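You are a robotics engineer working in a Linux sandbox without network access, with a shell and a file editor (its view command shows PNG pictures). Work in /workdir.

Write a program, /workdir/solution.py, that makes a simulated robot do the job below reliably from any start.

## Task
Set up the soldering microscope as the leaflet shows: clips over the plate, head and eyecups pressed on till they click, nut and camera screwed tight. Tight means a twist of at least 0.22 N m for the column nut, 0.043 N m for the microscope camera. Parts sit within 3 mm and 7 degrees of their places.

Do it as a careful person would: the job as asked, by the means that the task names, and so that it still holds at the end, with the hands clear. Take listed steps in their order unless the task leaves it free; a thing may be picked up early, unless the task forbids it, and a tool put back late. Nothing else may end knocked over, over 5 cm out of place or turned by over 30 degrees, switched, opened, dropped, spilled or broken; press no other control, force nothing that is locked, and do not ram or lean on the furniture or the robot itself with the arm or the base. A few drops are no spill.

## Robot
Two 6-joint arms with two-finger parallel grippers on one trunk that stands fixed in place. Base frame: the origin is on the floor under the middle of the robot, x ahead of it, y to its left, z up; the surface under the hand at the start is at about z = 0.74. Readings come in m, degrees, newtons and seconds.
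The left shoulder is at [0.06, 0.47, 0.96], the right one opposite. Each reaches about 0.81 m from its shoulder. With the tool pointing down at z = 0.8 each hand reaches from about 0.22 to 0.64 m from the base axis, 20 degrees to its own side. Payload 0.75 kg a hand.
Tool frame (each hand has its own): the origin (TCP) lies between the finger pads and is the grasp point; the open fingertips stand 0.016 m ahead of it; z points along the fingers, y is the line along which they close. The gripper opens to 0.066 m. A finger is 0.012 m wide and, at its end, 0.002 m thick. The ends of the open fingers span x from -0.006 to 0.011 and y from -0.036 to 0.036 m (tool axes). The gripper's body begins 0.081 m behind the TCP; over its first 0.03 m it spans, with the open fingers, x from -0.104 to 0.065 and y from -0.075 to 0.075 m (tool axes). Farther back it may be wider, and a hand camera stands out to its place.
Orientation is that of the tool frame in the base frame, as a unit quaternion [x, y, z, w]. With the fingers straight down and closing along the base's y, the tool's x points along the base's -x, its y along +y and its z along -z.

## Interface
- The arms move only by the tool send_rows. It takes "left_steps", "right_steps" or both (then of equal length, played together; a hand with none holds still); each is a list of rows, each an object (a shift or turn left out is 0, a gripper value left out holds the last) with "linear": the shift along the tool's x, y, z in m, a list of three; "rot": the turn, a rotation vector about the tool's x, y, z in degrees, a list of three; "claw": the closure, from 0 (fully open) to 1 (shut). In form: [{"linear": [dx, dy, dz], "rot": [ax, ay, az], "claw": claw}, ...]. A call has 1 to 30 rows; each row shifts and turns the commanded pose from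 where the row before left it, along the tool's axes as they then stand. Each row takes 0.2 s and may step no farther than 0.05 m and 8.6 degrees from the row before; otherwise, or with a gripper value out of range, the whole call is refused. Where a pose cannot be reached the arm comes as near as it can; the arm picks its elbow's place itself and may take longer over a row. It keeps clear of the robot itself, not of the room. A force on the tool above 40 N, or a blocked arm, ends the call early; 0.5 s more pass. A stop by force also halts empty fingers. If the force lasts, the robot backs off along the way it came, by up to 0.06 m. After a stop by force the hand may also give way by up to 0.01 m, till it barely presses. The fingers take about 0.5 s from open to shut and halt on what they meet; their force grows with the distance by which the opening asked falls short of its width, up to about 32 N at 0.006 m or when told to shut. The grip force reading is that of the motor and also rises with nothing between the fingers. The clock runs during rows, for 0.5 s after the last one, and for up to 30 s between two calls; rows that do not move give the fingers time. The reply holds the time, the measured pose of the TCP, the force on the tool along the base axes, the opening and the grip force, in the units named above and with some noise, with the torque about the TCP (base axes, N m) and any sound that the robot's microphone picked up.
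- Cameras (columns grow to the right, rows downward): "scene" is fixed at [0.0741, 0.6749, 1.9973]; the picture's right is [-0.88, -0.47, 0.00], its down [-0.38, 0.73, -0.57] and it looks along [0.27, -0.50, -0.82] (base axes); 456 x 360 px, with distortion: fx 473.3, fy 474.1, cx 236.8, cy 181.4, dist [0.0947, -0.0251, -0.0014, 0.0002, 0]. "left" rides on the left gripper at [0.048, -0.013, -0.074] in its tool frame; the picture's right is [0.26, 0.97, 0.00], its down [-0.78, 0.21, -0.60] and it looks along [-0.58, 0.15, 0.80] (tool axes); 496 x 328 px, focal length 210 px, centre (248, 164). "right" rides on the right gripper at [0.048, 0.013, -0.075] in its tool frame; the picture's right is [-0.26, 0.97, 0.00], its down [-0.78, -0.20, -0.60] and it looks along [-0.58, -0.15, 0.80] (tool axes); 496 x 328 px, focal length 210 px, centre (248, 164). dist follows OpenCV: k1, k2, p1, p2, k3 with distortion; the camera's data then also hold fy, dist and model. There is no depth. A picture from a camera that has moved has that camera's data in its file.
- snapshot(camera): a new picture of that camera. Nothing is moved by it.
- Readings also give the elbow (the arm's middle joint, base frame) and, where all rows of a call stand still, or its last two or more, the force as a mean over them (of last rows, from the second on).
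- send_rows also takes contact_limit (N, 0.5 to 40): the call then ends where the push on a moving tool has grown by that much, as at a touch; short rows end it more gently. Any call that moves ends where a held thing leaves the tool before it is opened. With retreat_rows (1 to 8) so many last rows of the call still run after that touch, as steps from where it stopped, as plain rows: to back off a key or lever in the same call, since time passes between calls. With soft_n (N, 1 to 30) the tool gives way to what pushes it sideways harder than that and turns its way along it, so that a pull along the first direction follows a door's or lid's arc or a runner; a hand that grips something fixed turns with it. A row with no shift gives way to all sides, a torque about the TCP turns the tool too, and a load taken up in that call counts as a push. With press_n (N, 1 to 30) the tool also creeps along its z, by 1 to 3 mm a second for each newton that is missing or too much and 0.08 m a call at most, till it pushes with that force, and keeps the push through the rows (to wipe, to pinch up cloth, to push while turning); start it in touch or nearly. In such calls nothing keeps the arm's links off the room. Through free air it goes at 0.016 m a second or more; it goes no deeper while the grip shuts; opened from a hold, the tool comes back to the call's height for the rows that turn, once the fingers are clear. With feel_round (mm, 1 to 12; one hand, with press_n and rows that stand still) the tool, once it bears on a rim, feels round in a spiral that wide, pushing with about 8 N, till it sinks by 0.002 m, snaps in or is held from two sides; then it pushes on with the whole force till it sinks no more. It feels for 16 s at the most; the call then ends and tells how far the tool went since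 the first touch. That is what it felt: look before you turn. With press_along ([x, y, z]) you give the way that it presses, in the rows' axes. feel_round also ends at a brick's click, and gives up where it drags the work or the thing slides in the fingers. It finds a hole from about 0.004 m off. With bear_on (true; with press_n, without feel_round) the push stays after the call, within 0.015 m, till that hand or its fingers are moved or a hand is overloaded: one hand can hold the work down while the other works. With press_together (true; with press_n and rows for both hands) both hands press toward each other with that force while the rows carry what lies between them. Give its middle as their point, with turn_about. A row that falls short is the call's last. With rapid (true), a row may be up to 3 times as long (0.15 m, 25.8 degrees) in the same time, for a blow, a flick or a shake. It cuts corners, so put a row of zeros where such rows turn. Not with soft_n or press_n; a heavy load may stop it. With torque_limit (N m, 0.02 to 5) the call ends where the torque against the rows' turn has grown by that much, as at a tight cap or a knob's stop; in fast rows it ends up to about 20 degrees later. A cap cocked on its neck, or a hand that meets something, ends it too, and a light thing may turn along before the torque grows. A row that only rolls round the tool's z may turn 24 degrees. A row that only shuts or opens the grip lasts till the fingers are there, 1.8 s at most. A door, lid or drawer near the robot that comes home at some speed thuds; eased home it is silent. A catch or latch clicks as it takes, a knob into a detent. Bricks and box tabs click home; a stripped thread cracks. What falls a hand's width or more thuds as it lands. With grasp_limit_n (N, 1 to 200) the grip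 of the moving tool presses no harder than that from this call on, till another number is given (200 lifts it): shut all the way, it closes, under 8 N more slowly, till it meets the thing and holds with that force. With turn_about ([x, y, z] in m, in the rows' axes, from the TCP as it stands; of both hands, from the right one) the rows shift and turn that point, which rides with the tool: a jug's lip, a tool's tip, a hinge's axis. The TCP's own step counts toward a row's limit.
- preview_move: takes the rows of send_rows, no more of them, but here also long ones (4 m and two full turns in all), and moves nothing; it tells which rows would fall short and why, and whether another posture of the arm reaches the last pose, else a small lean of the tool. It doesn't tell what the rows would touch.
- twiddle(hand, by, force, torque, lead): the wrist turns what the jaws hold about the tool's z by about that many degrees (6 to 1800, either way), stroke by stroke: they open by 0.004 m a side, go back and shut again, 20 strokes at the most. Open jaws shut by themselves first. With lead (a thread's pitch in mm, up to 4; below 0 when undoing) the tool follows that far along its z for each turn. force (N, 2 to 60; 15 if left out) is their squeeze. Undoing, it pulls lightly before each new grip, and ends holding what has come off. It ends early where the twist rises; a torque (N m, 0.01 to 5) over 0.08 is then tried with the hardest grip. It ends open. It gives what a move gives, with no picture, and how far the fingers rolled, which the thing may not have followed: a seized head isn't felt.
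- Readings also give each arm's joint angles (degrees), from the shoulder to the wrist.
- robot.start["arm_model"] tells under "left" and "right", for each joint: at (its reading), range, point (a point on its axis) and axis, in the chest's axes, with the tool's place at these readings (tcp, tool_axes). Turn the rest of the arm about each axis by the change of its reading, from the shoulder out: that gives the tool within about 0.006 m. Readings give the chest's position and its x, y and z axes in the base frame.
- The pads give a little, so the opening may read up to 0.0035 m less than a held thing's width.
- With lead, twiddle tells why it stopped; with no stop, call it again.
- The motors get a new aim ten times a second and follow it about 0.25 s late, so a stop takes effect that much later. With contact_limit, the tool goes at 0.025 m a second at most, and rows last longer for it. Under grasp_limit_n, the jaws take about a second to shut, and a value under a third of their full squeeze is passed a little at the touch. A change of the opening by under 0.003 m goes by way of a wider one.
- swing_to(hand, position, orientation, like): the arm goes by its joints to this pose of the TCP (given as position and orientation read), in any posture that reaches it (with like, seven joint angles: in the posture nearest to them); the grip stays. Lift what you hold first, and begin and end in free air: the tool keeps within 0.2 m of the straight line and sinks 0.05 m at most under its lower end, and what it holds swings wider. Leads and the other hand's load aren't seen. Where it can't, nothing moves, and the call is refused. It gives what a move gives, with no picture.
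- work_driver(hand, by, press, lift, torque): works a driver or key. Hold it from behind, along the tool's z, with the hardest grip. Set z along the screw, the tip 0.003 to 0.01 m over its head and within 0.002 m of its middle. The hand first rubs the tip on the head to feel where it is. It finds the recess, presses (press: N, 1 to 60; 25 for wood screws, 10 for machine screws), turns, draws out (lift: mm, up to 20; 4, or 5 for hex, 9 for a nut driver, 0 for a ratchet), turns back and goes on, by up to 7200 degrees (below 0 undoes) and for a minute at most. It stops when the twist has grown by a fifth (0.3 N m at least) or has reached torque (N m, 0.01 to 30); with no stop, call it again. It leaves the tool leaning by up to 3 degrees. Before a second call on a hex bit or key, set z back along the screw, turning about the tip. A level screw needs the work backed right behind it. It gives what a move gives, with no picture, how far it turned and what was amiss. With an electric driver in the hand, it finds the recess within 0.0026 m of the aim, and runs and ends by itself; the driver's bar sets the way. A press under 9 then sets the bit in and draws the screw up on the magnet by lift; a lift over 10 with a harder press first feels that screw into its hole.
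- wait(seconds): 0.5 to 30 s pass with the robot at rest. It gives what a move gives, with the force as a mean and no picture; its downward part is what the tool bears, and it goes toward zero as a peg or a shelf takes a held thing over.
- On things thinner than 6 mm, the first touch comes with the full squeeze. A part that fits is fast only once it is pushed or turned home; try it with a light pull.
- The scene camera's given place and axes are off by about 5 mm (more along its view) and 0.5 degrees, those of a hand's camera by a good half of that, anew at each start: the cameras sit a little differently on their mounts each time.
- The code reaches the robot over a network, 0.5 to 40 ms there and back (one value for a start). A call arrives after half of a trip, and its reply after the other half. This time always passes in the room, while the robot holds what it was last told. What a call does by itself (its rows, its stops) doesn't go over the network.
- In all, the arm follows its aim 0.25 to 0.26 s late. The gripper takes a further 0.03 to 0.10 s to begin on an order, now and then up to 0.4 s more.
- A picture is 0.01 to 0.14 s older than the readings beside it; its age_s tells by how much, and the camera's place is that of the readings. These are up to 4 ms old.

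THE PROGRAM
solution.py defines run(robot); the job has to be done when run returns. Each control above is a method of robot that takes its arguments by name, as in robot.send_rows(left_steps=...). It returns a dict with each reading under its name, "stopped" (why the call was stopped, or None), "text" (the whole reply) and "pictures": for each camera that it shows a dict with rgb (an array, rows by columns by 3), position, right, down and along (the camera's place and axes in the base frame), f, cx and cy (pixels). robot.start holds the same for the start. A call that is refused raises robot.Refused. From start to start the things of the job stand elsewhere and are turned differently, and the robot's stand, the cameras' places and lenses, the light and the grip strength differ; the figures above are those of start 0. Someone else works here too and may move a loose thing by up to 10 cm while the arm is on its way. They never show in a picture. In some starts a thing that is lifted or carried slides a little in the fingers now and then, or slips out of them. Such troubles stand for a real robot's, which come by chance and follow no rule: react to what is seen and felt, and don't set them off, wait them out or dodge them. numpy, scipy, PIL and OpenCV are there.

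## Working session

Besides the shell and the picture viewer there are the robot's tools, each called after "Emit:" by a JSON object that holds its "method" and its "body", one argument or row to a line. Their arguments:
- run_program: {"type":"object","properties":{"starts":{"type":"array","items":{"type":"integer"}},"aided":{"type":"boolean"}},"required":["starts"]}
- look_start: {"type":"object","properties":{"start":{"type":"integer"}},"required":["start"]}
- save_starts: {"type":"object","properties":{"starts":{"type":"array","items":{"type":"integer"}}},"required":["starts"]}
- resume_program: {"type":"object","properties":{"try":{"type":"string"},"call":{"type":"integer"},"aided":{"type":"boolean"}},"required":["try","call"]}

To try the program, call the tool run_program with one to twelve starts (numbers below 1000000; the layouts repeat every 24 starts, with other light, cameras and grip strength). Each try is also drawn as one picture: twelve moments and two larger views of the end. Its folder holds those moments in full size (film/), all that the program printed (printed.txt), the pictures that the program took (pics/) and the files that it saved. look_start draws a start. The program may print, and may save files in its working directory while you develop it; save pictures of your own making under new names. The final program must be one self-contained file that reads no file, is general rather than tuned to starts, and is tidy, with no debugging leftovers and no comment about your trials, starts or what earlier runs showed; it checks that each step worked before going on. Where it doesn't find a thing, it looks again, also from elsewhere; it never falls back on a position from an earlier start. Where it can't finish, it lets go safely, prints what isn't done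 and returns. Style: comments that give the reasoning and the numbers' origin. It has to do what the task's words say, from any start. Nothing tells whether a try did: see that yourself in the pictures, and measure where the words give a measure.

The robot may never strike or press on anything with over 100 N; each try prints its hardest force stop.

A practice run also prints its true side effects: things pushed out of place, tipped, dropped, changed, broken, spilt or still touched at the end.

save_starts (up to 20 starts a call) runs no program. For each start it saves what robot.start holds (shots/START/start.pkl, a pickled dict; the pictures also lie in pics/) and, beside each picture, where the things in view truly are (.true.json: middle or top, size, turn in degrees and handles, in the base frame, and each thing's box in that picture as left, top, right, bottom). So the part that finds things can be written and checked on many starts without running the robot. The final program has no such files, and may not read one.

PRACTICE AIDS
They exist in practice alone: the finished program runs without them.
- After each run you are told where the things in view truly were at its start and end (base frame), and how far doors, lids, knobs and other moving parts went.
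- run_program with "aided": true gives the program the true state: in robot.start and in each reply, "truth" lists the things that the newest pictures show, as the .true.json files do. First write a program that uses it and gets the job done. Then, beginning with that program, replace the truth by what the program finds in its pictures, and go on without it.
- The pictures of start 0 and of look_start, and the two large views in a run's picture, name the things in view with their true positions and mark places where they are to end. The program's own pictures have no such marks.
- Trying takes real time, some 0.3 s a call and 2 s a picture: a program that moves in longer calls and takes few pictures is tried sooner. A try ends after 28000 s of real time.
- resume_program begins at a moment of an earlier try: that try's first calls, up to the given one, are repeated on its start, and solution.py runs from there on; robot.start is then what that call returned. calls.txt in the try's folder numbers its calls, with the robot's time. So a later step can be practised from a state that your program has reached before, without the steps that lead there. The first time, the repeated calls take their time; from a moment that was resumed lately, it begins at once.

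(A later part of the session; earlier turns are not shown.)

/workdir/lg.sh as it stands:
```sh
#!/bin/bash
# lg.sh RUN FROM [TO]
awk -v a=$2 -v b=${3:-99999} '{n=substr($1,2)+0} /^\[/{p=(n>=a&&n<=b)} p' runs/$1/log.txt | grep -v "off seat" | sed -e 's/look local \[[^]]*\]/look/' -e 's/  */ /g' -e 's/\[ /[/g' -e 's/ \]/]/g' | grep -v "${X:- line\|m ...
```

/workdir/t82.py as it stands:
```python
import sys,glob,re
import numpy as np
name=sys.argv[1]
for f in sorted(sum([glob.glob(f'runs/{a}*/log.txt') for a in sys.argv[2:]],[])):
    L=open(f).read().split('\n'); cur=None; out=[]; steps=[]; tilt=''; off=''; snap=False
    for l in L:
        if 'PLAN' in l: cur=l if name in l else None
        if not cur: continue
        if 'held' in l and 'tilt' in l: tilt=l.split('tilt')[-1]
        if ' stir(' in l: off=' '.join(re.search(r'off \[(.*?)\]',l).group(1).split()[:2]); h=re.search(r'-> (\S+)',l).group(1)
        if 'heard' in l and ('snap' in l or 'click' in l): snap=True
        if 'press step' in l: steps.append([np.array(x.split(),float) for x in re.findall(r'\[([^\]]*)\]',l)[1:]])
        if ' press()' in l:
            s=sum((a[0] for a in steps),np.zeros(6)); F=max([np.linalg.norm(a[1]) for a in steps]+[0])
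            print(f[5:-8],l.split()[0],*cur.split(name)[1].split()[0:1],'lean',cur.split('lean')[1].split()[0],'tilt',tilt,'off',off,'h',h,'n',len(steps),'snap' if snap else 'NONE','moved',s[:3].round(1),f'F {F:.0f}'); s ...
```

Emit:
{"method": "run_program", "body": {
  "starts": [96,97,98,99,100,101,102,103,104,105,106,107],
  "aided": true
}}

```text
start 96: the program ran to its end; ended at 1615 s after 1120 calls; force stops 0; side effects: none; picture: runs/064_start96/film.png
truly, at the start (base frame, m): stage plate middle [0.343, 0.288, 0.751], turned -151.0 degrees; stage clip middle [0.363, 0.128, 0.753], turned -27.0 degrees; stage clip middle [0.338, 0.194, 0.753], turned 12.0 degrees; long spacer middle [0.519, 0.232, 0.785], turned 133.0 degrees; focus arm middle [0.494, 0.136, 0.773], turned -90.0 degrees; red collar middle [0.325, 0.052, 0.754], turned -173.0 degrees; ring light middle [0.438, 0.267, 0.762], turned -144.0 degrees; zoom body middle [0.636, -0.149, 0.785], turned -61.0 degrees; eyepiece middle [0.414, -0.236, 0.773], turned -5.0 degrees; eyepiece middle [0.417, -0.599, 0.755], turned -38.0 degrees; camera adapter middle [0.394, -0.298, 0.776], turned -173.0 degrees; column nut middle [0.471, 0.387, 0.748], turned 69.0 degrees; microscope head middle [0.54, -0.407, 0.784], turned -126.0 degrees; eyecup middle [0.659, -0.234, 0.748], turned 129.0 degrees; eyecup middle [0.649, -0.354, 0.748], turned -164.0 degrees; microscope camera middle [0.437, -0.412, 0.769], turned 77.0 degrees
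truly, at the end (base frame, m): stage plate middle [0.404, -0.098, 0.773], turned 73.0 degrees; stage clip middle [0.42, -0.064, 0.776], turned -27.0 degrees; stage clip middle [0.42, -0.132, 0.776], turned -151.0 degrees; long spacer middle [0.509, -0.098, 0.819], turned 180.0 degrees; focus arm middle [0.451, -0.098, 0.882], turned -90.0 degrees; red collar middle [0.509, -0.098, 0.913], turned 90.0 degrees; ring light middle [0.404, -0.099, 0.865], turned -119.0 degrees; zoom body middle [0.41, -0.099, 0.891], turned -89.0 degrees; eyepiece middle [0.37, -0.068, 0.996], turned 41.0 degrees; eyepiece middle [0.37, -0.13, 0.996], turned 104.0 degrees; camera adapter middle [0.415, -0.099, 0.994], turned -17.0 degrees; column nut middle [0.509, -0.098, 0.927], turned -99.0 degrees; microscope head middle [0.395, -0.099, 0.964], turned -90.0 degrees; eyecup middle [0.357, -0.068, 1.019], turned -98.0 degrees; eyecup middle [0.357, -0.13, 1.019], turned -48.0 degrees; microscope camera middle [0.415, -0.099, 1.038], turned -89.0 degrees
[85] survey 16
[113] Trying again: the stage plate is not in its place.
[119] Trying again: the stage plate lies otherwise than it seemed to.
[451] Trying again: the fingers do not get round the column nut.
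[733] Trying again: the right arm does not reach that far.
[735] Trying again: as it is held, the microscope head cannot be put there.
[770] Trying again: the microscope head is not where it was.
[1120] END [] real 1488s cpu 144s

start 97: the program ran to its end; ended at 1363 s after 926 calls; force stops 0; side effects: none; picture: runs/064_start97/film.png
truly, at the start (base frame, m): stage plate middle [0.232, 0.245, 0.753], turned -33.0 degrees; stage clip middle [0.424, 0.498, 0.745], turned -155.0 degrees; stage clip middle [0.242, 0.367, 0.753], turned 44.0 degrees; long spacer middle [0.477, 0.178, 0.785], turned -9.0 degrees; focus arm middle [0.394, 0.286, 0.773], turned -90.0 degrees; red collar middle [0.311, 0.21, 0.754], turned 102.0 degrees; ring light middle [0.252, 0.43, 0.762], turned 162.0 degrees; zoom body middle [0.533, 0.01, 0.785], turned -167.0 degrees; eyepiece middle [0.372, -0.28, 0.773], turned -45.0 degrees; eyepiece middle [0.336, -0.097, 0.773], turned -67.0 degrees; camera adapter middle [0.209, -0.163, 0.776], turned 75.0 degrees; column nut middle [0.329, 0.468, 0.748], turned 105.0 degrees; microscope head middle [0.465, -0.25, 0.784], turned 145.0 degrees; eyecup middle [0.306, -0.336, 0.754], turned 136.0 degrees; eyecup middle [0.229, -0.275, 0.756], turned 87.0 degrees; microscope camera middle [0.616, -0.073, 0.761], turned -125.0 degrees
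truly, at the end (base frame, m): stage plate middle [0.303, 0.051, 0.773], turned 74.0 degrees; stage clip middle [0.32, 0.085, 0.776], turned -27.0 degrees; long spacer middle [0.408, 0.051, 0.819], turned 89.0 degrees; focus arm middle [0.349, 0.051, 0.882], turned -91.0 degrees; red collar middle [0.408, 0.051, 0.913], turned 89.0 degrees; ring light middle [0.302, 0.052, 0.865], turned 132.0 degrees; zoom body middle [0.308, 0.053, 0.891], turned -93.0 degrees; eyepiece middle [0.27, 0.086, 0.996], turned -8.0 degrees; eyepiece middle [0.266, 0.024, 0.996], turned -47.0 degrees; camera adapter middle [0.313, 0.052, 0.994], turned -5.0 degrees; column nut middle [0.407, 0.051, 0.927], turned -157.0 degrees; microscope head middle [0.293, 0.053, 0.964], turned -94.0 degrees; eyecup middle [0.257, 0.087, 1.019], turned -13.0 degrees; eyecup middle [0.253, 0.025, 1.019], turned -17.0 degrees; microscope camera middle [0.312, 0.052, 1.038], turned -89.0 degrees; folded teal t-shirt middle [0.372, 0.831, 0.769], turned -89.0 degrees
[88] survey 16
[259] Trying again: the focus arm is not where it was.
[764] Trying again: the fingers do not get round the microscope camera.
[926] END [] real 1373s cpu 120s

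start 98: the program ran to its end; ended at 1273 s after 913 calls; force stops 0; side effects: none; picture: runs/064_start98/film.png
truly, at the start (base frame, m): stage plate middle [0.272, 0.191, 0.753], turned -163.0 degrees; stage clip middle [0.479, 0.425, 0.745], turned 23.0 degrees; stage clip middle [0.379, 0.425, 0.745], turned 15.0 degrees; long spacer middle [0.475, 0.167, 0.785], turned 89.0 degrees; focus arm middle [0.444, 0.236, 0.773], turned -90.0 degrees; red collar middle [0.349, 0.156, 0.754], turned 117.0 degrees; ring light middle [0.278, 0.38, 0.762], turned 48.0 degrees; zoom body middle [0.572, -0.162, 0.785], turned 101.0 degrees; eyepiece middle [0.313, -0.155, 0.773], turned -11.0 degrees; eyepiece middle [0.582, -0.043, 0.765], turned -94.0 degrees; camera adapter middle [0.324, -0.314, 0.776], turned 87.0 degrees; column nut middle [0.586, 0.072, 0.748], turned -174.0 degrees; microscope head middle [0.561, -0.278, 0.781], turned -5.0 degrees; eyecup middle [0.439, -0.199, 0.756], turned 82.0 degrees; eyecup middle [0.391, -0.292, 0.756], turned -162.0 degrees; microscope camera middle [0.451, -0.376, 0.769], turned -10.0 degrees
truly, at the end (base frame, m): stage plate middle [0.352, 0.002, 0.773], turned -70.0 degrees; stage clip middle [0.369, -0.032, 0.776], turned -153.0 degrees; long spacer middle [0.457, 0.001, 0.819], turned 0.0 degrees; focus arm middle [0.399, 0.002, 0.882], turned -91.0 degrees; red collar middle [0.457, 0.001, 0.913], turned 179.0 degrees; ring light middle [0.352, 0.003, 0.865], turned 71.0 degrees; zoom body middle [0.358, 0.003, 0.891], turned -92.0 degrees; eyepiece middle [0.318, 0.035, 0.996], turned 28.0 degrees; eyepiece middle [0.316, -0.027, 0.996], turned -12.0 degrees; camera adapter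 middle [0.362, 0.003, 0.994], turned -175.0 degrees; column nut middle [0.457, 0.001, 0.927], turned 103.0 degrees; microscope head middle [0.343, 0.004, 0.964], turned -92.0 degrees; eyecup middle [0.303, -0.026, 1.019], turned 104.0 degrees; eyecup middle [0.305, 0.036, 1.019], turned 167.0 degrees; microscope camera middle [0.362, 0.003, 1.038], turned 91.0 degrees
[87] survey 16
[664] Trying again: the eyepiece is not in its place.
[913] END [] real 1276s cpu 112s

start 99: the program ran to its end; ended at 1286 s after 908 calls; force stops 0; side effects: none; picture: runs/064_start99/film.png
truly, at the start (base frame, m): stage plate middle [0.287, 0.394, 0.751], turned 132.0 degrees; stage clip middle [0.304, 0.256, 0.763], turned -90.0 degrees; stage clip middle [0.293, 0.313, 0.753], turned -26.0 degrees; long spacer middle [0.29, 0.111, 0.785], turned 89.0 degrees; focus arm middle [0.444, 0.236, 0.773], turned -90.0 degrees; red collar middle [0.3, 0.171, 0.754], turned 31.0 degrees; ring light middle [0.419, 0.363, 0.762], turned -42.0 degrees; zoom body middle [0.609, -0.074, 0.785], turned -105.0 degrees; eyepiece middle [0.31, -0.24, 0.773], turned 94.0 degrees; eyepiece middle [0.279, -0.35, 0.773], turned -47.0 degrees; camera adapter middle [0.336, -0.356, 0.776], turned -179.0 degrees; column nut middle [0.427, 0.151, 0.756], turned -59.0 degrees; microscope head middle [0.438, -0.405, 0.779], turned -3.0 degrees; eyecup middle [0.668, -0.25, 0.748], turned 178.0 degrees; eyecup middle [0.682, -0.17, 0.748], turned 162.0 degrees; microscope camera middle [0.389, -0.262, 0.769], turned 26.0 degrees
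truly, at the end (base frame, m): stage plate middle [0.352, 0.002, 0.773], turned 94.0 degrees; stage clip middle [0.369, 0.036, 0.776], turned -27.0 degrees; stage clip middle [0.368, -0.032, 0.776], turned -151.0 degrees; long spacer middle [0.457, 0.002, 0.819], turned 0.0 degrees; focus arm middle [0.399, 0.003, 0.882], turned -91.0 degrees; red collar middle [0.457, 0.002, 0.913], turned 89.0 degrees; ring light middle [0.352, 0.004, 0.865], turned -72.0 degrees; zoom body middle [0.358, 0.004, 0.891], turned -93.0 degrees; eyepiece middle [0.318, 0.036, 0.996], turned 136.0 degrees; eyepiece middle [0.317, -0.026, 0.996], turned 3.0 degrees; camera adapter middle [0.362, 0.004, 0.994], turned -67.0 degrees; column nut middle [0.457, 0.002, 0.927], turned 157.0 degrees; microscope head middle [0.343, 0.004, 0.964], turned -91.0 degrees; eyecup middle [0.305, 0.036, 1.019], turned -56.0 degrees; eyecup middle [0.304, -0.026, 1.019], turned -71.0 degrees; microscope camera middle [0.362, 0.004, 1.038], turned 91.0 degrees
[86] survey 16
[908] END [] real 1319s cpu 110s

start 100: the program ran to its end; ended at 1428 s after 981 calls; force stops 0; side effects: none; picture: runs/064_start100/film.png
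truly, at the start (base frame, m): stage plate middle [0.279, 0.387, 0.752], turned 43.0 degrees; stage clip middle [0.268, 0.168, 0.753], turned -15.0 degrees; stage clip middle [0.381, 0.129, 0.753], turned 30.0 degrees; long spacer middle [0.58, 0.046, 0.777], turned -122.0 degrees; focus arm middle [0.444, 0.236, 0.773], turned -90.0 degrees; red collar middle [0.25, -0.08, 0.754], turned -7.0 degrees; ring light middle [0.388, 0.318, 0.762], turned 5.0 degrees; zoom body middle [0.47, -0.225, 0.793], turned -49.0 degrees; eyepiece middle [0.387, -0.125, 0.773], turned -165.0 degrees; eyepiece middle [0.508, -0.368, 0.773], turned 32.0 degrees; camera adapter middle [0.65, -0.042, 0.768], turned 120.0 degrees; column nut middle [0.468, 0.419, 0.748], turned -165.0 degrees; microscope head middle [0.275, -0.363, 0.784], turned 178.0 degrees; eyecup middle [0.37, -0.24, 0.756], turned -93.0 degrees; microscope camera middle [0.396, -0.427, 0.76], turned 84.0 degrees; microscope stand middle [0.392, 0.001, 0.84], turned -90.0 degrees
truly, at the end (base frame, m): stage plate middle [0.352, 0.002, 0.773], turned -146.0 degrees; stage clip middle [0.368, 0.037, 0.776], turned -31.0 degrees; long spacer middle [0.457, 0.002, 0.819], turned -90.0 degrees; focus arm middle [0.399, 0.003, 0.882], turned -91.0 degrees; red collar middle [0.457, 0.002, 0.913], turned 179.0 degrees; ring light middle [0.352, 0.004, 0.865], turned -19.0 degrees; zoom body middle [0.358, 0.004, 0.891], turned -92.0 degrees; eyepiece middle [0.318, 0.036, 0.996], turned -73.0 degrees; eyepiece middle [0.317, -0.026, 0.996], turned 82.0 degrees; camera adapter middle [0.362, 0.004, 0.994], turned -18.0 degrees; column nut middle [0.457, 0.002, 0.927], turned -138.0 degrees; microscope head middle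 [0.343, 0.004, 0.964], turned -91.0 degrees; eyecup middle [0.303, -0.026, 1.019], turned -104.0 degrees; eyecup middle [0.305, 0.036, 1.019], turned 171.0 degrees; microscope camera middle [0.362, 0.004, 1.038], turned -89.0 degrees
[86] survey 16
[92] Trying again: the stage plate is not where it was.
[711] Trying again: the eyepiece slipped out of the fingers.
[981] END [] real 1374s cpu 124s

start 101: the program ran to its end; ended at 1592 s after 1104 calls; force stops 0; side effects: none; picture: runs/064_start101/film.png
truly, at the start (base frame, m): stage plate middle [0.397, 0.344, 0.753], turned -57.0 degrees; stage clip middle [0.514, 0.421, 0.745], turned 70.0 degrees; stage clip middle [0.248, 0.356, 0.752], turned 11.0 degrees; long spacer middle [0.315, 0.373, 0.785], turned -23.0 degrees; focus arm middle [0.618, 0.023, 0.769], turned 83.0 degrees; red collar middle [0.376, 0.115, 0.754], turned 163.0 degrees; ring light middle [0.487, 0.231, 0.762], turned 117.0 degrees; zoom body middle [0.663, -0.165, 0.785], turned -179.0 degrees; eyepiece middle [0.292, 0.136, 0.773], turned 55.0 degrees; eyepiece middle [0.446, -0.321, 0.773], turned 34.0 degrees; camera adapter middle [0.317, -0.323, 0.776], turned -6.0 degrees; column nut middle [0.474, 0.31, 0.756], turned -17.0 degrees; microscope head middle [0.563, -0.326, 0.78], turned -166.0 degrees; eyecup middle [0.352, -0.179, 0.756], turned 92.0 degrees; eyecup middle [0.33, -0.391, 0.752], turned -58.0 degrees; microscope camera middle [0.41, -0.22, 0.769], turned -38.0 degrees
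truly, at the end (base frame, m): stage plate middle [0.354, 0.001, 0.773], turned -171.0 degrees; focus arm middle [0.401, 0.002, 0.882], turned -91.0 degrees; red collar middle [0.459, 0.0, 0.913], turned 179.0 degrees; eyepiece middle [0.318, -0.027, 0.996], turned 0.0 degrees; eyepiece middle [0.32, 0.035, 0.996], turned 138.0 degrees; camera adapter middle [0.364, 0.003, 0.994], turned -10.0 degrees; column nut middle [0.459, 0.001, 0.927], turned -105.0 degrees; microscope head middle [0.344, 0.004, 0.964], turned -92.0 degrees; eyecup middle [0.307, 0.036, 1.019], turned 14.0 degrees; eyecup middle [0.305, -0.026, 1.019], turned 66.0 degrees; microscope camera middle [0.364, 0.003, 1.038], turned 90.0 degrees
[91] survey 16
[211] Trying again: as it is held, the stage clip cannot be put there.
[258] Trying again: as it is held, the stage clip cannot be put there.
[399] Trying again: the fingers missed the focus arm.
[406] Trying again: the focus arm lies otherwise than it seemed to.
[786] Trying again: the fingers do not get round the microscope head.
[1104] END [] real 1471s cpu 143s

start 102: the program ran to its end; ended at 1441 s after 1009 calls; force stops 0; side effects: none; picture: runs/064_start102/film.png
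truly, at the start (base frame, m): stage plate middle [0.273, 0.169, 0.753], turned -74.0 degrees; stage clip middle [0.414, 0.305, 0.753], turned -43.0 degrees; stage clip middle [0.272, 0.347, 0.753], turned -74.0 degrees; long spacer middle [0.382, 0.121, 0.785], turned -175.0 degrees; focus arm middle [0.444, 0.236, 0.773], turned -90.0 degrees; red collar middle [0.583, 0.074, 0.746], turned 117.0 degrees; ring light middle [0.398, 0.394, 0.76], turned 82.0 degrees; zoom body middle [0.631, -0.132, 0.766], turned -89.0 degrees; eyepiece middle [0.336, -0.361, 0.773], turned -171.0 degrees; eyepiece middle [0.274, -0.347, 0.773], turned -10.0 degrees; camera adapter middle [0.316, -0.157, 0.776], turned 133.0 degrees; column nut middle [0.526, 0.355, 0.756], turned -83.0 degrees; microscope head middle [0.452, -0.324, 0.784], turned 119.0 degrees; eyecup middle [0.678, -0.176, 0.748], turned 97.0 degrees; eyecup middle [0.259, -0.134, 0.756], turned -122.0 degrees; microscope camera middle [0.341, -0.303, 0.769], turned 28.0 degrees
truly, at the end (base frame, m): stage plate middle [0.353, 0.001, 0.773], turned 12.0 degrees; stage clip middle [0.371, 0.034, 0.776], turned -25.0 degrees; stage clip middle [0.37, -0.033, 0.776], turned -153.0 degrees; long spacer middle [0.458, 0.0, 0.819], turned 180.0 degrees; focus arm middle [0.4, 0.001, 0.882], turned -91.0 degrees; red collar middle [0.458, 0.0, 0.913], turned -91.0 degrees; ring light middle [0.352, 0.002, 0.865], turned 29.0 degrees; zoom body middle [0.358, 0.002, 0.891], turned -92.0 degrees; eyepiece middle [0.315, -0.027, 0.996], turned -140.0 degrees; eyepiece middle [0.319, 0.035, 0.996], turned 33.0 degrees; camera adapter middle [0.362, 0.001, 0.994], turned -146.0 degrees; column nut middle [0.458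, 0.0, 0.927], turned 131.0 degrees; microscope head middle [0.343, 0.003, 0.964], turned -93.0 degrees; eyecup middle [0.302, -0.026, 1.019], turned -133.0 degrees; eyecup middle [0.306, 0.036, 1.019], turned -168.0 degrees; microscope camera middle [0.362, 0.001, 1.038], turned 91.0 degrees
[90] survey 16
[155] Trying again: as it is held, the stage clip cannot be put there.
[667] Trying again: the zoom body lies otherwise than it seemed to.
[1009] END [] real 1412s cpu 130s

start 103: the program ran to its end; ended at 1350 s after 951 calls; force stops 0; side effects: none; picture: runs/064_start103/film.png
truly, at the start (base frame, m): stage plate middle [0.352, 0.211, 0.753], turned -90.0 degrees; stage clip middle [0.493, 0.195, 0.753], turned -65.0 degrees; stage clip middle [0.497, 0.434, 0.747], turned -132.0 degrees; long spacer middle [0.555, 0.163, 0.785], turned -171.0 degrees; focus arm middle [0.494, 0.286, 0.773], turned -90.0 degrees; red collar middle [0.417, 0.204, 0.754], turned -71.0 degrees; ring light middle [0.371, 0.413, 0.762], turned -83.0 degrees; zoom body middle [0.475, -0.113, 0.793], turned -58.0 degrees; eyepiece middle [0.306, -0.09, 0.773], turned 86.0 degrees; eyepiece middle [0.363, -0.17, 0.773], turned 54.0 degrees; camera adapter middle [0.301, -0.245, 0.776], turned -157.0 degrees; column nut middle [0.483, 0.384, 0.756], turned -90.0 degrees; microscope head middle [0.604, -0.249, 0.78], turned 67.0 degrees; eyecup middle [0.634, -0.122, 0.748], turned 150.0 degrees; eyecup middle [0.442, -0.219, 0.756], turned -36.0 degrees; microscope camera middle [0.449, -0.299, 0.769], turned -1.0 degrees
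truly, at the end (base frame, m): stage plate middle [0.403, 0.051, 0.773], turned -100.0 degrees; stage clip middle [0.42, 0.018, 0.776], turned -155.0 degrees; stage clip middle [0.421, 0.085, 0.776], turned -25.0 degrees; long spacer middle [0.508, 0.05, 0.819], turned -91.0 degrees; focus arm middle [0.45, 0.051, 0.882], turned -91.0 degrees; red collar middle [0.508, 0.05, 0.913], turned 89.0 degrees; ring light middle [0.402, 0.052, 0.865], turned -123.0 degrees; zoom body middle [0.408, 0.052, 0.891], turned -92.0 degrees; eyepiece middle [0.366, 0.023, 0.996], turned 121.0 degrees; eyepiece middle [0.369, 0.085, 0.996], turned 56.0 degrees; camera adapter middle [0.413, 0.052, 0.994], turned 64.0 degrees; column nut middle [0.508, 0.051, 0.927], turned 114.0 degrees; microscope head middle [0.393, 0.053, 0.964], turned -93.0 degrees; eyecup middle [0.353, 0.024, 1.019], turned -120.0 degrees; eyecup middle [0.356, 0.086, 1.019], turned 13.0 degrees; microscope camera middle [0.412, 0.052, 1.038], turned -90.0 degrees
[99] survey 16
[619] Trying again: the fingers do not get round the microscope head.
[712] Trying again: the eyecup is not where it was.
[951] END [] real 1348s cpu 129s

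start 104: the program ran to its end; ended at 1482 s after 1024 calls; force stops 0; side effects: none; picture: runs/064_start104/film.png
truly, at the start (base frame, m): stage plate middle [0.236, 0.276, 0.753], turned 178.0 degrees; stage clip middle [0.446, 0.538, 0.75], turned -89.0 degrees; stage clip middle [0.372, 0.58, 0.745], turned 115.0 degrees; long spacer middle [0.51, 0.125, 0.777], turned -152.0 degrees; focus arm middle [0.394, 0.386, 0.773], turned -90.0 degrees; red collar middle [0.525, 0.006, 0.746], turned -173.0 degrees; ring light middle [0.239, 0.416, 0.762], turned -130.0 degrees; zoom body middle [0.323, -0.171, 0.793], turned 91.0 degrees; eyepiece middle [0.214, -0.018, 0.773], turned 132.0 degrees; eyepiece middle [0.249, -0.25, 0.765], turned -177.0 degrees; camera adapter middle [0.263, -0.098, 0.776], turned 118.0 degrees; column nut middle [0.259, 0.518, 0.756], turned 24.0 degrees; microscope head middle [0.372, -0.086, 0.784], turned 172.0 degrees; eyecup middle [0.357, 0.269, 0.756], turned 141.0 degrees; eyecup middle [0.234, -0.18, 0.756], turned 157.0 degrees; microscope camera middle [0.459, -0.225, 0.769], turned 49.0 degrees
truly, at the end (base frame, m): stage plate middle [0.304, 0.151, 0.773], turned -78.0 degrees; stage clip middle [0.32, 0.117, 0.776], turned -154.0 degrees; stage clip middle [0.32, 0.185, 0.776], turned -26.0 degrees; long spacer middle [0.408, 0.15, 0.819], turned -91.0 degrees; focus arm middle [0.35, 0.151, 0.882], turned -91.0 degrees; red collar middle [0.409, 0.15, 0.913], turned -91.0 degrees; ring light middle [0.303, 0.152, 0.865], turned -152.0 degrees; zoom body middle [0.309, 0.152, 0.891], turned -93.0 degrees; eyepiece middle [0.272, 0.186, 0.996], turned 101.0 degrees; eyepiece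 middle [0.266, 0.124, 0.996], turned 60.0 degrees; camera adapter middle [0.314, 0.152, 0.994], turned 95.0 degrees; column nut middle [0.408, 0.15, 0.927], turned -81.0 degrees; microscope head middle [0.294, 0.153, 0.964], turned -95.0 degrees; eyecup middle [0.259, 0.187, 1.019], turned 26.0 degrees; eyecup middle [0.253, 0.126, 1.019], turned 91.0 degrees; microscope camera middle [0.314, 0.152, 1.038], turned 91.0 degrees
[86] survey 16
[121] Trying again: there is no room for the fingers beside the stage clip.
[131] Trying again: there is no room for the fingers beside the stage clip.
[1024] END [] real 1506s cpu 138s

start 105: the program ran to its end; ended at 1390 s after 978 calls; force stops 0; side effects: none; picture: runs/064_start105/film.png
truly, at the start (base frame, m): stage plate middle [0.32, 0.216, 0.753], turned 93.0 degrees; stage clip middle [0.261, 0.13, 0.753], turned -94.0 degrees; stage clip middle [0.515, 0.468, 0.745], turned 95.0 degrees; long spacer middle [0.468, 0.17, 0.785], turned 166.0 degrees; focus arm middle [0.444, 0.286, 0.773], turned -90.0 degrees; red collar middle [0.4, 0.187, 0.754], turned -154.0 degrees; ring light middle [0.303, 0.49, 0.754], turned -147.0 degrees; zoom body middle [0.605, 0.014, 0.785], turned -46.0 degrees; eyepiece middle [0.523, -0.307, 0.773], turned 89.0 degrees; eyepiece middle [0.45, -0.328, 0.773], turned 166.0 degrees; camera adapter middle [0.432, -0.085, 0.776], turned 168.0 degrees; column nut middle [0.493, 0.41, 0.756], turned -115.0 degrees; microscope head middle [0.649, -0.214, 0.776], turned -162.0 degrees; eyecup middle [0.483, -0.148, 0.756], turned -118.0 degrees; eyecup middle [0.641, -0.076, 0.748], turned -69.0 degrees; microscope camera middle [0.469, -0.238, 0.769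], turned 2.0 degrees
truly, at the end (base frame, m): stage plate middle [0.353, 0.05, 0.773], turned 75.0 degrees; stage clip middle [0.37, 0.084, 0.776], turned -27.0 degrees; long spacer middle [0.458, 0.05, 0.819], turned -90.0 degrees; focus arm middle [0.4, 0.051, 0.882], turned -91.0 degrees; red collar middle [0.459, 0.05, 0.913], turned -1.0 degrees; ring light middle [0.353, 0.052, 0.865], turned 164.0 degrees; zoom body middle [0.359, 0.052, 0.891], turned -92.0 degrees; eyepiece middle [0.318, 0.022, 0.996], turned 151.0 degrees; eyepiece middle [0.32, 0.084, 0.996], turned -139.0 degrees; camera adapter middle [0.363, 0.052, 0.994], turned -88.0 degrees; column nut middle [0.458, 0.05, 0.927], turned 117.0 degrees; microscope head middle [0.344, 0.053, 0.964], turned -92.0 degrees; eyecup middle [0.307, 0.085, 1.019], turned -80.0 degrees; eyecup middle [0.305, 0.023, 1.019], turned 47.0 degrees; microscope camera middle [0.363, 0.052, 1.038], turned 91.0 degrees
[91] survey 16
[311] Trying again: the red collar is not where it was.
[605] Trying again: the zoom body lies otherwise than it seemed to.
[633] Trying again: the zoom body lies otherwise than it seemed to.
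[978] END [] real 1355s cpu 127s

start 106: the program ran to its end; ended at 606 s after 412 calls; force stops 0; side effects: mi arm is still touched; picture: runs/064_start106/film.png
truly, at the start (base frame, m): stage plate middle [0.265, -0.037, 0.753], turned -173.0 degrees; stage clip middle [0.29, 0.065, 0.753], turned -2.0 degrees; stage clip middle [0.485, -0.072, 0.753], turned 154.0 degrees; long spacer middle [0.378, 0.258, 0.777], turned 98.0 degrees; focus arm middle [0.444, 0.036, 0.773], turned -90.0 degrees; red collar middle [0.275, 0.221, 0.746], turned 173.0 degrees; ring light middle [0.387, -0.057, 0.762], turned 144.0 degrees; zoom body middle [0.326, -0.428, 0.793], turned -62.0 degrees; eyepiece middle [0.274, -0.546, 0.773], turned 25.0 degrees; eyepiece middle [0.551, -0.197, 0.765], turned 157.0 degrees; camera adapter middle [0.561, -0.495, 0.768], turned -162.0 degrees; column nut middle [0.488, 0.149, 0.756], turned -176.0 degrees; microscope head middle [0.382, -0.591, 0.782], turned 94.0 degrees; eyecup middle [0.604, -0.353, 0.748], turned -12.0 degrees; eyecup middle [0.487, -0.572, 0.756], turned 151.0 degrees; microscope camera middle [0.484, -0.473, 0.769], turned 153.0 degrees
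truly, at the end (base frame, m): stage plate middle [0.352, -0.198, 0.773], turned 170.0 degrees; stage clip middle [0.369, -0.165, 0.776], turned -26.0 degrees; stage clip middle [0.369, -0.233, 0.776], turned -153.0 degrees; long spacer middle [0.457, -0.199, 0.819], turned -90.0 degrees; focus arm middle [0.419, 0.046, 0.825], turned -93.0 degrees; ring light middle [0.387, -0.057, 0.762], turned 144.0 degrees; zoom body middle [0.326, -0.428, 0.793], turned -62.0 degrees; eyepiece middle [0.274, -0.546, 0.773], turned 25.0 degrees; eyepiece middle [0.551, -0.197, 0.765], turned 157.0 degrees; camera adapter middle [0.561, -0.495, 0.768], turned -162.0 degrees; column nut middle [0.488, 0.149, 0.756], turned -176.0 degrees; microscope head middle [0.382, -0.591, 0.782], turned 93.0 degrees; eyecup middle [0.604, -0.353, 0.748], turned -12.0 degrees; microscope camera middle [0.484, -0.473, 0.769], turned 153.0 degrees; microscope leaflet middle [0.673, 0.097, 0.873], turned -89.0 degrees; microscope stand middle [0.392, -0.199, 0.84], turned -90.0 degrees
[87] survey 16
[316] Trying again: the focus arm is not where it was.
[349] Trying again: the right arm finds no free way.
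[352] Trying again: the right arm finds no free way.
[354] Trying again: the right arm finds no free way.
[356] Trying again: the right arm finds no free way.
[358] Trying again: the right arm finds no free way.
[360] Trying again: the right arm finds no free way.
[362] Trying again: the right arm finds no free way.
[364] Trying again: the right arm finds no free way.
[366] Trying again: the right arm finds no free way.
[368] Trying again: the right arm finds no free way.
[370] Trying again: the right arm finds no free way.
[372] Trying again: the right arm finds no free way.
[374] Trying again: the right arm finds no free way.
[376] Trying again: the right arm finds no free way.
[378] Trying again: the right arm finds no free way.
[380] Trying again: the right arm finds no free way.
[382] Trying again: the right arm finds no free way.
[384] Trying again: the right arm finds no free way.
[386] Trying again: the right arm finds no free way.
[388] Trying again: the right arm finds no free way.
[390] Trying again: the right arm finds no free way.
[392] Trying again: the right arm finds no free way.
[394] Trying again: the right arm finds no free way.
[396] Trying again: the right arm finds no free way.
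[398] Trying again: the right arm finds no free way.
[400] Trying again: the right arm finds no free way.
[402] Trying again: the right arm finds no free way.
[404] Trying again: the right arm finds no free way.
[404] GIVEN UP focus arm
[406] While leaving: the right arm finds no free way.
[408] While leaving: the right arm finds no free way.
[410] While leaving: the right arm finds no free way.
[412] While leaving: the right arm finds no free way.
[412] END ['focus arm', 'red collar', 'column nut', 'ring light', 'zoom body', 'microscope head', 'eyepiece', 'eyepiece', 'eyecup', 'eyecup', 'camera adapter', 'microscope camera'] real 656s cpu 93s

start 107: the program ran to its end; ended at 929 s after 686 calls; force stops 0; side effects: mi zoom is still touched; picture: runs/064_start107/film.png
truly, at the start (base frame, m): stage plate middle [0.547, 0.198, 0.753], turned 116.0 degrees; stage clip middle [0.293, 0.035, 0.747], turned -47.0 degrees; stage clip middle [0.361, 0.211, 0.753], turned -13.0 degrees; long spacer middle [0.537, 0.417, 0.785], turned 59.0 degrees; focus arm middle [0.494, 0.286, 0.773], turned -90.0 degrees; red collar middle [0.31, 0.282, 0.754], turned 119.0 degrees; ring light middle [0.452, 0.376, 0.762], turned -90.0 degrees; zoom body middle [0.667, -0.051, 0.785], turned 15.0 degrees; eyepiece middle [0.401, -0.221, 0.773], turned -100.0 degrees; eyepiece middle [0.58, -0.319, 0.773], turned -79.0 degrees; camera adapter middle [0.424, -0.085, 0.776], turned -116.0 degrees; column nut middle [0.389, 0.478, 0.748], turned 165.0 degrees; microscope head middle [0.616, -0.173, 0.776], turned -141.0 degrees; eyecup middle [0.476, -0.087, 0.756], turned 5.0 degrees; eyecup middle [0.62, 0.066, 0.748], turned 162.0 degrees; microscope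 camera middle [0.348, -0.328, 0.769], turned 34.0 degrees
truly, at the end (base frame, m): stage plate middle [0.403, 0.05, 0.773], turned 117.0 degrees; stage clip middle [0.42, 0.017, 0.776], turned -155.0 degrees; stage clip middle [0.42, 0.084, 0.776], turned -26.0 degrees; long spacer middle [0.508, 0.05, 0.819], turned -90.0 degrees; focus arm middle [0.45, 0.051, 0.882], turned -90.0 degrees; red collar middle [0.508, 0.05, 0.913], turned -91.0 degrees; ring light middle [0.403, 0.05, 0.865], turned -126.0 degrees; zoom body middle [0.663, -0.047, 0.847], turned 15.0 degrees; eyepiece middle [0.58, -0.319, 0.773], turned -79.0 degrees; camera adapter middle [0.424, -0.085, 0.776], turned -116.0 degrees; column nut middle [0.508, 0.05, 0.927], turned 125.0 degrees; microscope head middle [0.616, -0.173, 0.776], turned -141.0 degrees; eyecup middle [0.476, -0.087, 0.756], turned 5.0 degrees; eyecup middle [0.324, -0.06, 0.756], turned 117.0 degrees; microscope camera middle [0.348, -0.328, 0.769], turned 34.0 degrees; microscope stand middle [0.443, 0.051, 0.84], turned -90.0 degrees
[86] survey 16
[618] Trying again: the right arm finds no free way.
[621] Trying again: the right arm finds no free way.
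[624] Trying again: the right arm finds no free way.
[626] Trying again: the right arm finds no free way.
[628] Trying again: the right arm finds no free way.
[630] Trying again: the right arm finds no free way.
[632] Trying again: the right arm finds no free way.
[634] Trying again: the right arm finds no free way.
[636] Trying again: the right arm finds no free way.
[638] Trying again: the right arm finds no free way.
[640] Trying again: the right arm finds no free way.
[642] Trying again: the right arm finds no free way.
[644] Trying again: the right arm finds no free way.
[646] Trying again: the right arm finds no free way.
[648] Trying again: the right arm finds no free way.
[650] Trying again: the right arm finds no free way.
[652] Trying again: the right arm finds no free way.
[654] Trying again: the right arm finds no free way.
[656] Trying again: the right arm finds no free way.
[658] Trying again: the right arm finds no free way.
[660] Trying again: the right arm finds no free way.
[662] Trying again: the right arm finds no free way.
[664] Trying again: the right arm finds no free way.
[666] Trying again: the right arm finds no free way.
[668] Trying again: the right arm finds no free way.
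[670] Trying again: the right arm finds no free way.
[672] Trying again: the right arm finds no free way.
[674] Trying again: the right arm finds no free way.
[676] Trying again: the right arm finds no free way.
[678] Trying again: the right arm finds no free way.
[678] GIVEN UP zoom body
[680] While leaving: the right arm finds no free way.
[682] While leaving: the right arm finds no free way.
[684] While leaving: the right arm finds no free way.
[686] While leaving: the right arm finds no free way.
[686] END ['zoom body', 'microscope head', 'eyepiece', 'eyepiece', 'eyecup', 'eyecup', 'camera adapter', 'microscope camera'] real 965s cpu 89s
```

```bash
cd /workdir; X=mass W=200 ./lg.sh 064_start106 330 352 | grep -v " grip "; X=mass W=200 ./lg.sh 064_start107 600 626 | grep -v " grip "; python t82.py "microscope head" 064 | cut -c5-; grep -n "def clearance" -A22 src/f_scene.py
```

```text
[339] PLAN focus arm right cost 13.7 lean -45 rank 0 final True 2s
[342] look stand [-0.2 0.2 -0.1] 0.16 | focus arm 0.86/967 d[0.3 -0.6 0.5 -0.2 -0.3 -0.2] truth-me [0.3 -0.2 -0.2] tilt 0/0
[343] line 27 miss [0. 2.2 2.3 0.4 -0.2 0.4] F [-6.1 -12.1 2.2]
[344] look stand [-0.3 0.1 -0.1] 0.19 | focus arm 0.83/1887 d[0.1 0.1 0.3 -0.1 -0.2 0.1] truth-me [0.2 -0.3 -0.1] tilt 0/0
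[345] line 14 miss [-0.4 -1.4 -0.2 -0. 0.1 -0.5] F [-6.4 -12.5 2.]
[346] line 8 miss [0.4 0.5 0.6 0.2 0.1 -0.4] F [-7.7 -13.2 3.8]
[348] edge step [1. -3.4 19.9 -2.8 0.1 -1.] F [1.1 -0.4 -7.5]
[349] look stand [-0.3 0.1 -0.1] 0.00 | held 0.66/748 d[-0.5 0.3 -0.6 -0.4 0.8 -0.9] truth-me [-0.3 -0. 0.4] tilt 3/4
[349] PRINT Trying again: the right arm finds no free way.
[351] look stand [-0.3 0.1 -0.1] 0.00 | held 0.67/746 d[0. 0. -0. -0.1 0. -0.1] truth-me [-0.4 -0.5 0.5] tilt 3/4
[352] edge step [0.9 -2.4 20.6 -2.2 0.1 -0.5] F [-0.1 -0.4 -7.4]
[352] PRINT Trying again: the right arm finds no free way.
[600] line 15 miss [0.2 -0.6 3.4 -0.2 -0.2 0.4] F [2.8 -3.5 11.1]
[601] look stand [0.5 -0. -0.1] 0.85 | held 0.88/527 d[0.1 0. 0. 0. -0. 0.] truth-me [0.3 -1. -0.1] tilt 0/1
[601] lower() h 12.1 -> 0.3 off [0.2 -0.6 -0.1 -0.3 0.2] F [2.8 -3.5 11.1]
[603] line 12 miss [0.1 0.2 0.8 0.1 -0. -0.] F [2. -2.5 -4.2]
[604] line 27 miss [-0.5 0.2 -0. 0.1 0.1 -0.] F [2.6 -2.2 -4.9]
[605] look stand [0.4 -0.1 -0.1] 0.78 | ring light 0.88/428 d[0. -0.2 0.1 -0.2 -0.1 0.1] truth-me [0.3 -0.9 -0.2] tilt 0/1
[605] settle ring light [0.8 0.4 0.6 0.]
[605] CHECKPOINT ring light real 890s cpu 77s
[605] PLAN zoom body right cost 11.4 lean 50 rank 0 final False 1s
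[611] look stand [0.4 -0.1 -0.1] 0.00 | zoom body 0.73/449 d[0. -0.3 0.2 -0. -0.2 -0.3] truth-me [0.2 0.7 0.1] tilt 0/0
[611] POINT zoom body best 0 0.50 at0 0.50 turned by 0 now 106.3 [15.0]
[612] line 28 miss [-1.1 -1.2 1.4 0.1 0.2 -0.1] F [-11.4 -9.2 1.4]
[613] look stand [0.4 -0.1 -0.1] 0.00 | zoom body 0.75/959 d[0.3 0.1 0.2 -0.1 0.1 -0.5] truth-me [-0.2 0.6 -0.] tilt 0/0
[613] POINT zoom body best 0 0.96 at0 0.96 turned by 0 now 105.8 [15.0]
[614] line 15 miss [0.6 0.4 0.2 0.2 -0.2 0.1] F [-11.6 -9.1 2.9]
[615] line 8 miss [0.7 -0.5 0.1 -0.2 0. -0.1] F [-13.9 -10.7 3.3]
[617] edge step [-1. 1.6 19.5 -2.4 3.3 -0.1] F [-3.3 -2.9 -6.2]
[618] look stand [0.4 -0.1 -0.1] 0.00 | held 0.71/513 d[0.1 0.2 0.2 -0.2 -0.2 0.2] truth-me [-0.6 0.2 0.6] tilt 4/4
[618] PRINT Trying again: the right arm finds no free way.
[620] look stand [0.4 -0.1 -0.1] 0.00 | held 0.72/515 d[-0. -0. -0.1 -0.2 -0.1 -0.3] truth-me [-0.9 -0.2 0.1] tilt 4/4
[621] edge step [-1.5 -0.6 11.5 -1.5 1.9 0.] F [1.4 1. -8.9]
[621] PRINT Trying again: the right arm finds no free way.
[623] look stand [0.4 -0.1 -0.1] 0.00 | held 0.75/514 d[-0. -0. -0. 0.1 -0. -0.1] truth-me [-1.6 -0.8 0.1] tilt 6/6
[624] edge step [0.4 4.1 16. -1.3 -1.1 -0.7] F [10.9 8.2 -6.5]
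[624] PRINT Trying again: the right arm finds no free way.
[626] look stand [0.4 -0.1 -0.1] 0.00 | held 0.77/514 d[0. 0. 0. 0.1 0.1 0.1] truth-me [-3.1 -0.6 -0.8] tilt 6/6
[626] PRINT Trying again: the right arm finds no free way.
start100 [662] right lean 10 tilt  1/1 off 0.2 -0.6 h 5.8 n 3 snap moved [-0.8 -0.6 -5.8] F 19
start101 [813] right lean 10 tilt  1/1 off 0.6 0.8 h 4.4 n 4 snap moved [-0.5 -1.8 -5.5] F 19
start102 [729] right lean 10 tilt  1/1 off -1.4 -2.1 h 6.0 n 4 snap moved [ 0.9  0.8 -7.2] F 15
start103 [646] right lean 30 tilt  0/1 off -0.5 -0.6 h 6.1 n 4 snap moved [ 0.5 -1.7 -7.5] F 18
start104 [705] left lean 30 tilt  1/1 off 1.3 -1. h 5.4 n 4 snap moved [-5.6 -0.8 -7.6] F 27
start105 [695] right lean 30 tilt  0/0 off 0.2 -1. h 5.6 n 3 snap moved [ 1.6 -1.8 -5.2] F 17
start96 [825] right lean 0 tilt  0/0 off -0.1 -1. h 4.6 n 4 snap moved [ 0.1  1.5 -5.9] F 19
start97 [613] right lean 20 tilt  1/1 off 0.2 -0.8 h 4.8 n 4 snap moved [ 0.5  0.7 -6.2] F 19
start98 [602] right lean 20 tilt  2/2 off 0.2 -0.4 h 4.8 n 5 snap moved [-4.9  1.2 -3.4] F 27
start99 [633] right lean -10 tilt  0/0 off 0.5 0.5 h 6.5 n 4 snap moved [-0.1 -2.  -6. ] F 20
50:    def clearance(self, points, radii, skip=(), leeway=0.0, horizon=30 * MM):
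51-        """For sets of balls (sets, balls, 3): each set's least distance from all things but those skipped; none counts
52-        as more than `horizon`. A ball is granted its `leeway`, and three times as much over the ground, but none at the board's edge."""
53-        flat = points.reshape(-1, 3)
54-        radii, leeway = (np.broadcast_to(values, points.shape[:2]).ravel() for values in (radii, leeway))
55-        gap, lowest, raised = np.full(len(flat), horizon), flat[:, 2] - radii - horizon, flat + np.outer(3 * leeway, EZ)
56-        if self.table not in skip:              # other furniture adjoins the table at the same height
57-            gap = np.minimum(gap, raised[:, 2] - radii - TABLE_Z)
58-        for thing in self.things[1:] + self.beside:
59-            if thing in skip:
60-                continue
61-            low, high = thing.bounds()
62-            near = np.flatnonzero(lowest < high[2])
63-            reach = radii[near] + horizon
64-            for axis in (1, 0):
65-                within = (flat[near, axis] > low[axis] - reach) & (flat[near, axis] < high[axis] + reach)
66-                near, reach = near[within], reach[within]
67-            if len(near):
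68-                balls, granted = (raised[near], 0) if thing is self.board else (flat[near], leeway[near])
69-                distance = thing.shape.distance(apply(inv(thing.T), balls)) - radii[near] + granted
70-                # The robot itself keeps its hands some 8 mm from its trunk.
71-                gap[near] = np.minimum(gap[near], distance - 8 * MM * (thing is self.trunk))
72-        return gap.reshape(points.shape[:2]).min(1, initial=horizon)
```

```bash
cd /workdir; cat off.py | head -30; tail -3 runs/064_start106/calls.txt | cut -c1-300; grep -n "spare" src/j_plan.py; grep -n "def release_site" -A22 src/j_plan.py; grep -n "def rate" -A26 src/j_plan.py; grep -n "def weight" -A8 src/b_kin.py
```

```text
from lib import *
import pickle,glob
_d=open('/workdir/dbg.py').read(); exec(_d[_d.index('def restore'):_d.index('def start_no')])
Job.kit=property(lambda s:s.scene.kit)
def load_ck(f):
    S=pickle.load(open(f,'rb'))
    class R: start=None
    return restore(R,S)
def obs(run):
    f=open(glob.glob(f'/workdir/runs/{run}_*')[0]+'/obs.pkl','rb'); O=[]
    while True:
        try: O.append(pickle.load(f))
        except EOFError: return O
def first_ck(run): return sorted(glob.glob(f'/workdir/runs/{run}/ck_*.pkl'),key=lambda s:int(s.split('_')[-1][:-4]))[0]
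def survey_views(run):
    f=first_ck(run); job=load_ck(f); n=int(f.split('_')[-1][:-4]); V=[]
    for p in sorted(glob.glob(f'/workdir/runs/{run}/pics/*.json')):
        k,side=os.path.basename(p)[:-5].split('_')
        if side=='scene' or not 0<int(k)<=n+1: continue
        d=json.load(open(p)); d['rgb']=cv2.imread(p[:-4]+'png')[...,::-1]; v=View(d); a=[a for a in job.scene.arms if a.side==side][0]
        v.arm=a; v.q=a.chain.solve_all(v.T@inv(a.cal.given))[0]; v.near=[Thing(finger_shape(.066),inv(a.cal.mount),'fingers')]; a.expect(v); v.info=None; V.append(v)
    return job,V
410 603.9 s snapshot
411 606.0 s wait
412 606.0 s snapshot
44:                       + 2 * np.maximum(0.4 - arm.spare(q, self.part), 0) + 80 * (gap[alive] < 2.5 * MM))
131:def release_site(scene, arm, rng):
132-    """Where a hand gets rid of its part: back where that lay, or at the nearest rest that the hold allows.
133-    If it allows none, then just above the bench, with the part as low as the hand can hold it."""
134-    part = arm.held
135-    fingers = apply(inv(arm.hold), hand_balls(arm.grasp.span)[:, :3])
136-
137-    def lowest(lie, points):
138-        return apply(lie, points - part.shape.middle)[:, 2].min()
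139-
140-    def options():
141-        yield [Site(scene, part, arm.source, entry=14 * MM, exact=True)] * (arm.retried < 4) + rests(scene, part, rng)
142-        lies = turns(EY, range(135, 226, 15)) @ pose(arm.hold[:3, :3])
143-        for lie in sorted(lies, key=lambda lie: -lowest(lie, np.vstack([part.skin, fingers]))):
144-            yield rests(scene, part, rng, [lie], max(lowest(lie, part.skin) - lowest(lie, fingers), 0) + 2 * MM)
145-
146-    for sites in options():
147-        costs = np.array([site.rate(arm, site.T @ site.variants @ inv(arm.hold), arm.grasp.span).min()
148-                          + 10 * np.linalg.norm(site.T[:3, 3] - part.middle) + rng.random() for site in sites])
149-        if (costs < np.inf).any():
150-            return sites[costs.argmin()]
151-    raise NoWay(f"there is no room to set the {part.name} down")
152-
153-
29:    def rate(self, arm, tools, span):
30-        """Little room in the joints, little clearance, a hand that lies flat and a laden shoulder all cost.
31-        A gap no wider than the hand's aim is good (2.5 mm) is the last resort."""
32-        along = [pose(None, self.way * (self.entry + 22 * MM) * u) @ tools for u in (0.35, 1)]
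33-        q = arm.angles(np.array([tools, tools @ at(z=-20), tools @ at(z=-45), *along]))
34-        room = arm.room(q).min(0)
35-        cost, alive = np.full(len(tools), np.inf), np.flatnonzero((room > 3) & (tools[:, 2, 2] < 0.1))
36-        gap = np.full(len(tools), np.inf)
37-        for k, allowance in enumerate(np.array([0, 3, 6, 0, 4]) * MM):
38-            gap[alive] = np.minimum(gap[alive], arm.gaps(q[k, alive], min(span + PLAY, arm.WIDEST), skip=[self.part],
39-                                                         tips=2 * MM) - allowance)
40-            alive = alive[gap[alive] > 0]
41-        q = q[0, alive]
42-        cost[alive] = (np.maximum(22 - room[alive], 0) ** 2 / 60 + np.maximum(9 - gap[alive] / MM, 0) ** 2 / 10
43-                       + 1.5 * (1 + tools[alive, 2, 2]) + 0.1 * q[:, 3] ** 2 + 0.05 * q[:, 5] ** 2
44-                       + 2 * np.maximum(0.4 - arm.spare(q, self.part), 0) + 80 * (gap[alive] < 2.5 * MM))
45-        return cost
46-
47-
48-def lying_at(scene, part):
49-    """Where a loose part is now, with all the ways in which that pose can be read."""
50-    variants = part.spins
51-    if part.round:                              # one of its spins has the fingers close exactly level
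52-        variants = turns(EZ, heading(part.T[2, :2]) + np.arange(0, 360, 7.5))
53-    if part.flip is not None:
54-        variants = np.concatenate([variants, variants @ part.flip])
55-    return Site(scene, part, part.T, variants=variants)
52:    def weight(self, q):
53-        """Gravity's torque on each joint, for link masses (kg) typical of an arm of this size."""
54-        T, points, axes = self.frames(q)
55-        shoulder, elbow, wrist = (points[..., j, :] for j in (1, 2, 4))
56-        links = [(0.8, (shoulder + elbow) / 2, 1), (0.75, elbow + 0.6 * (wrist - elbow), 3),
57-                 (0.8, (T @ [-0.02, 0, -0.125, 1])[..., :3], 5)]
58-        return sum((np.cross(centre[..., None, :] - points, -9.81 * mass * EZ) * axes).sum(-1) * (np.arange(6) <= last)
59-                   for mass, centre, last in links)
60-
```

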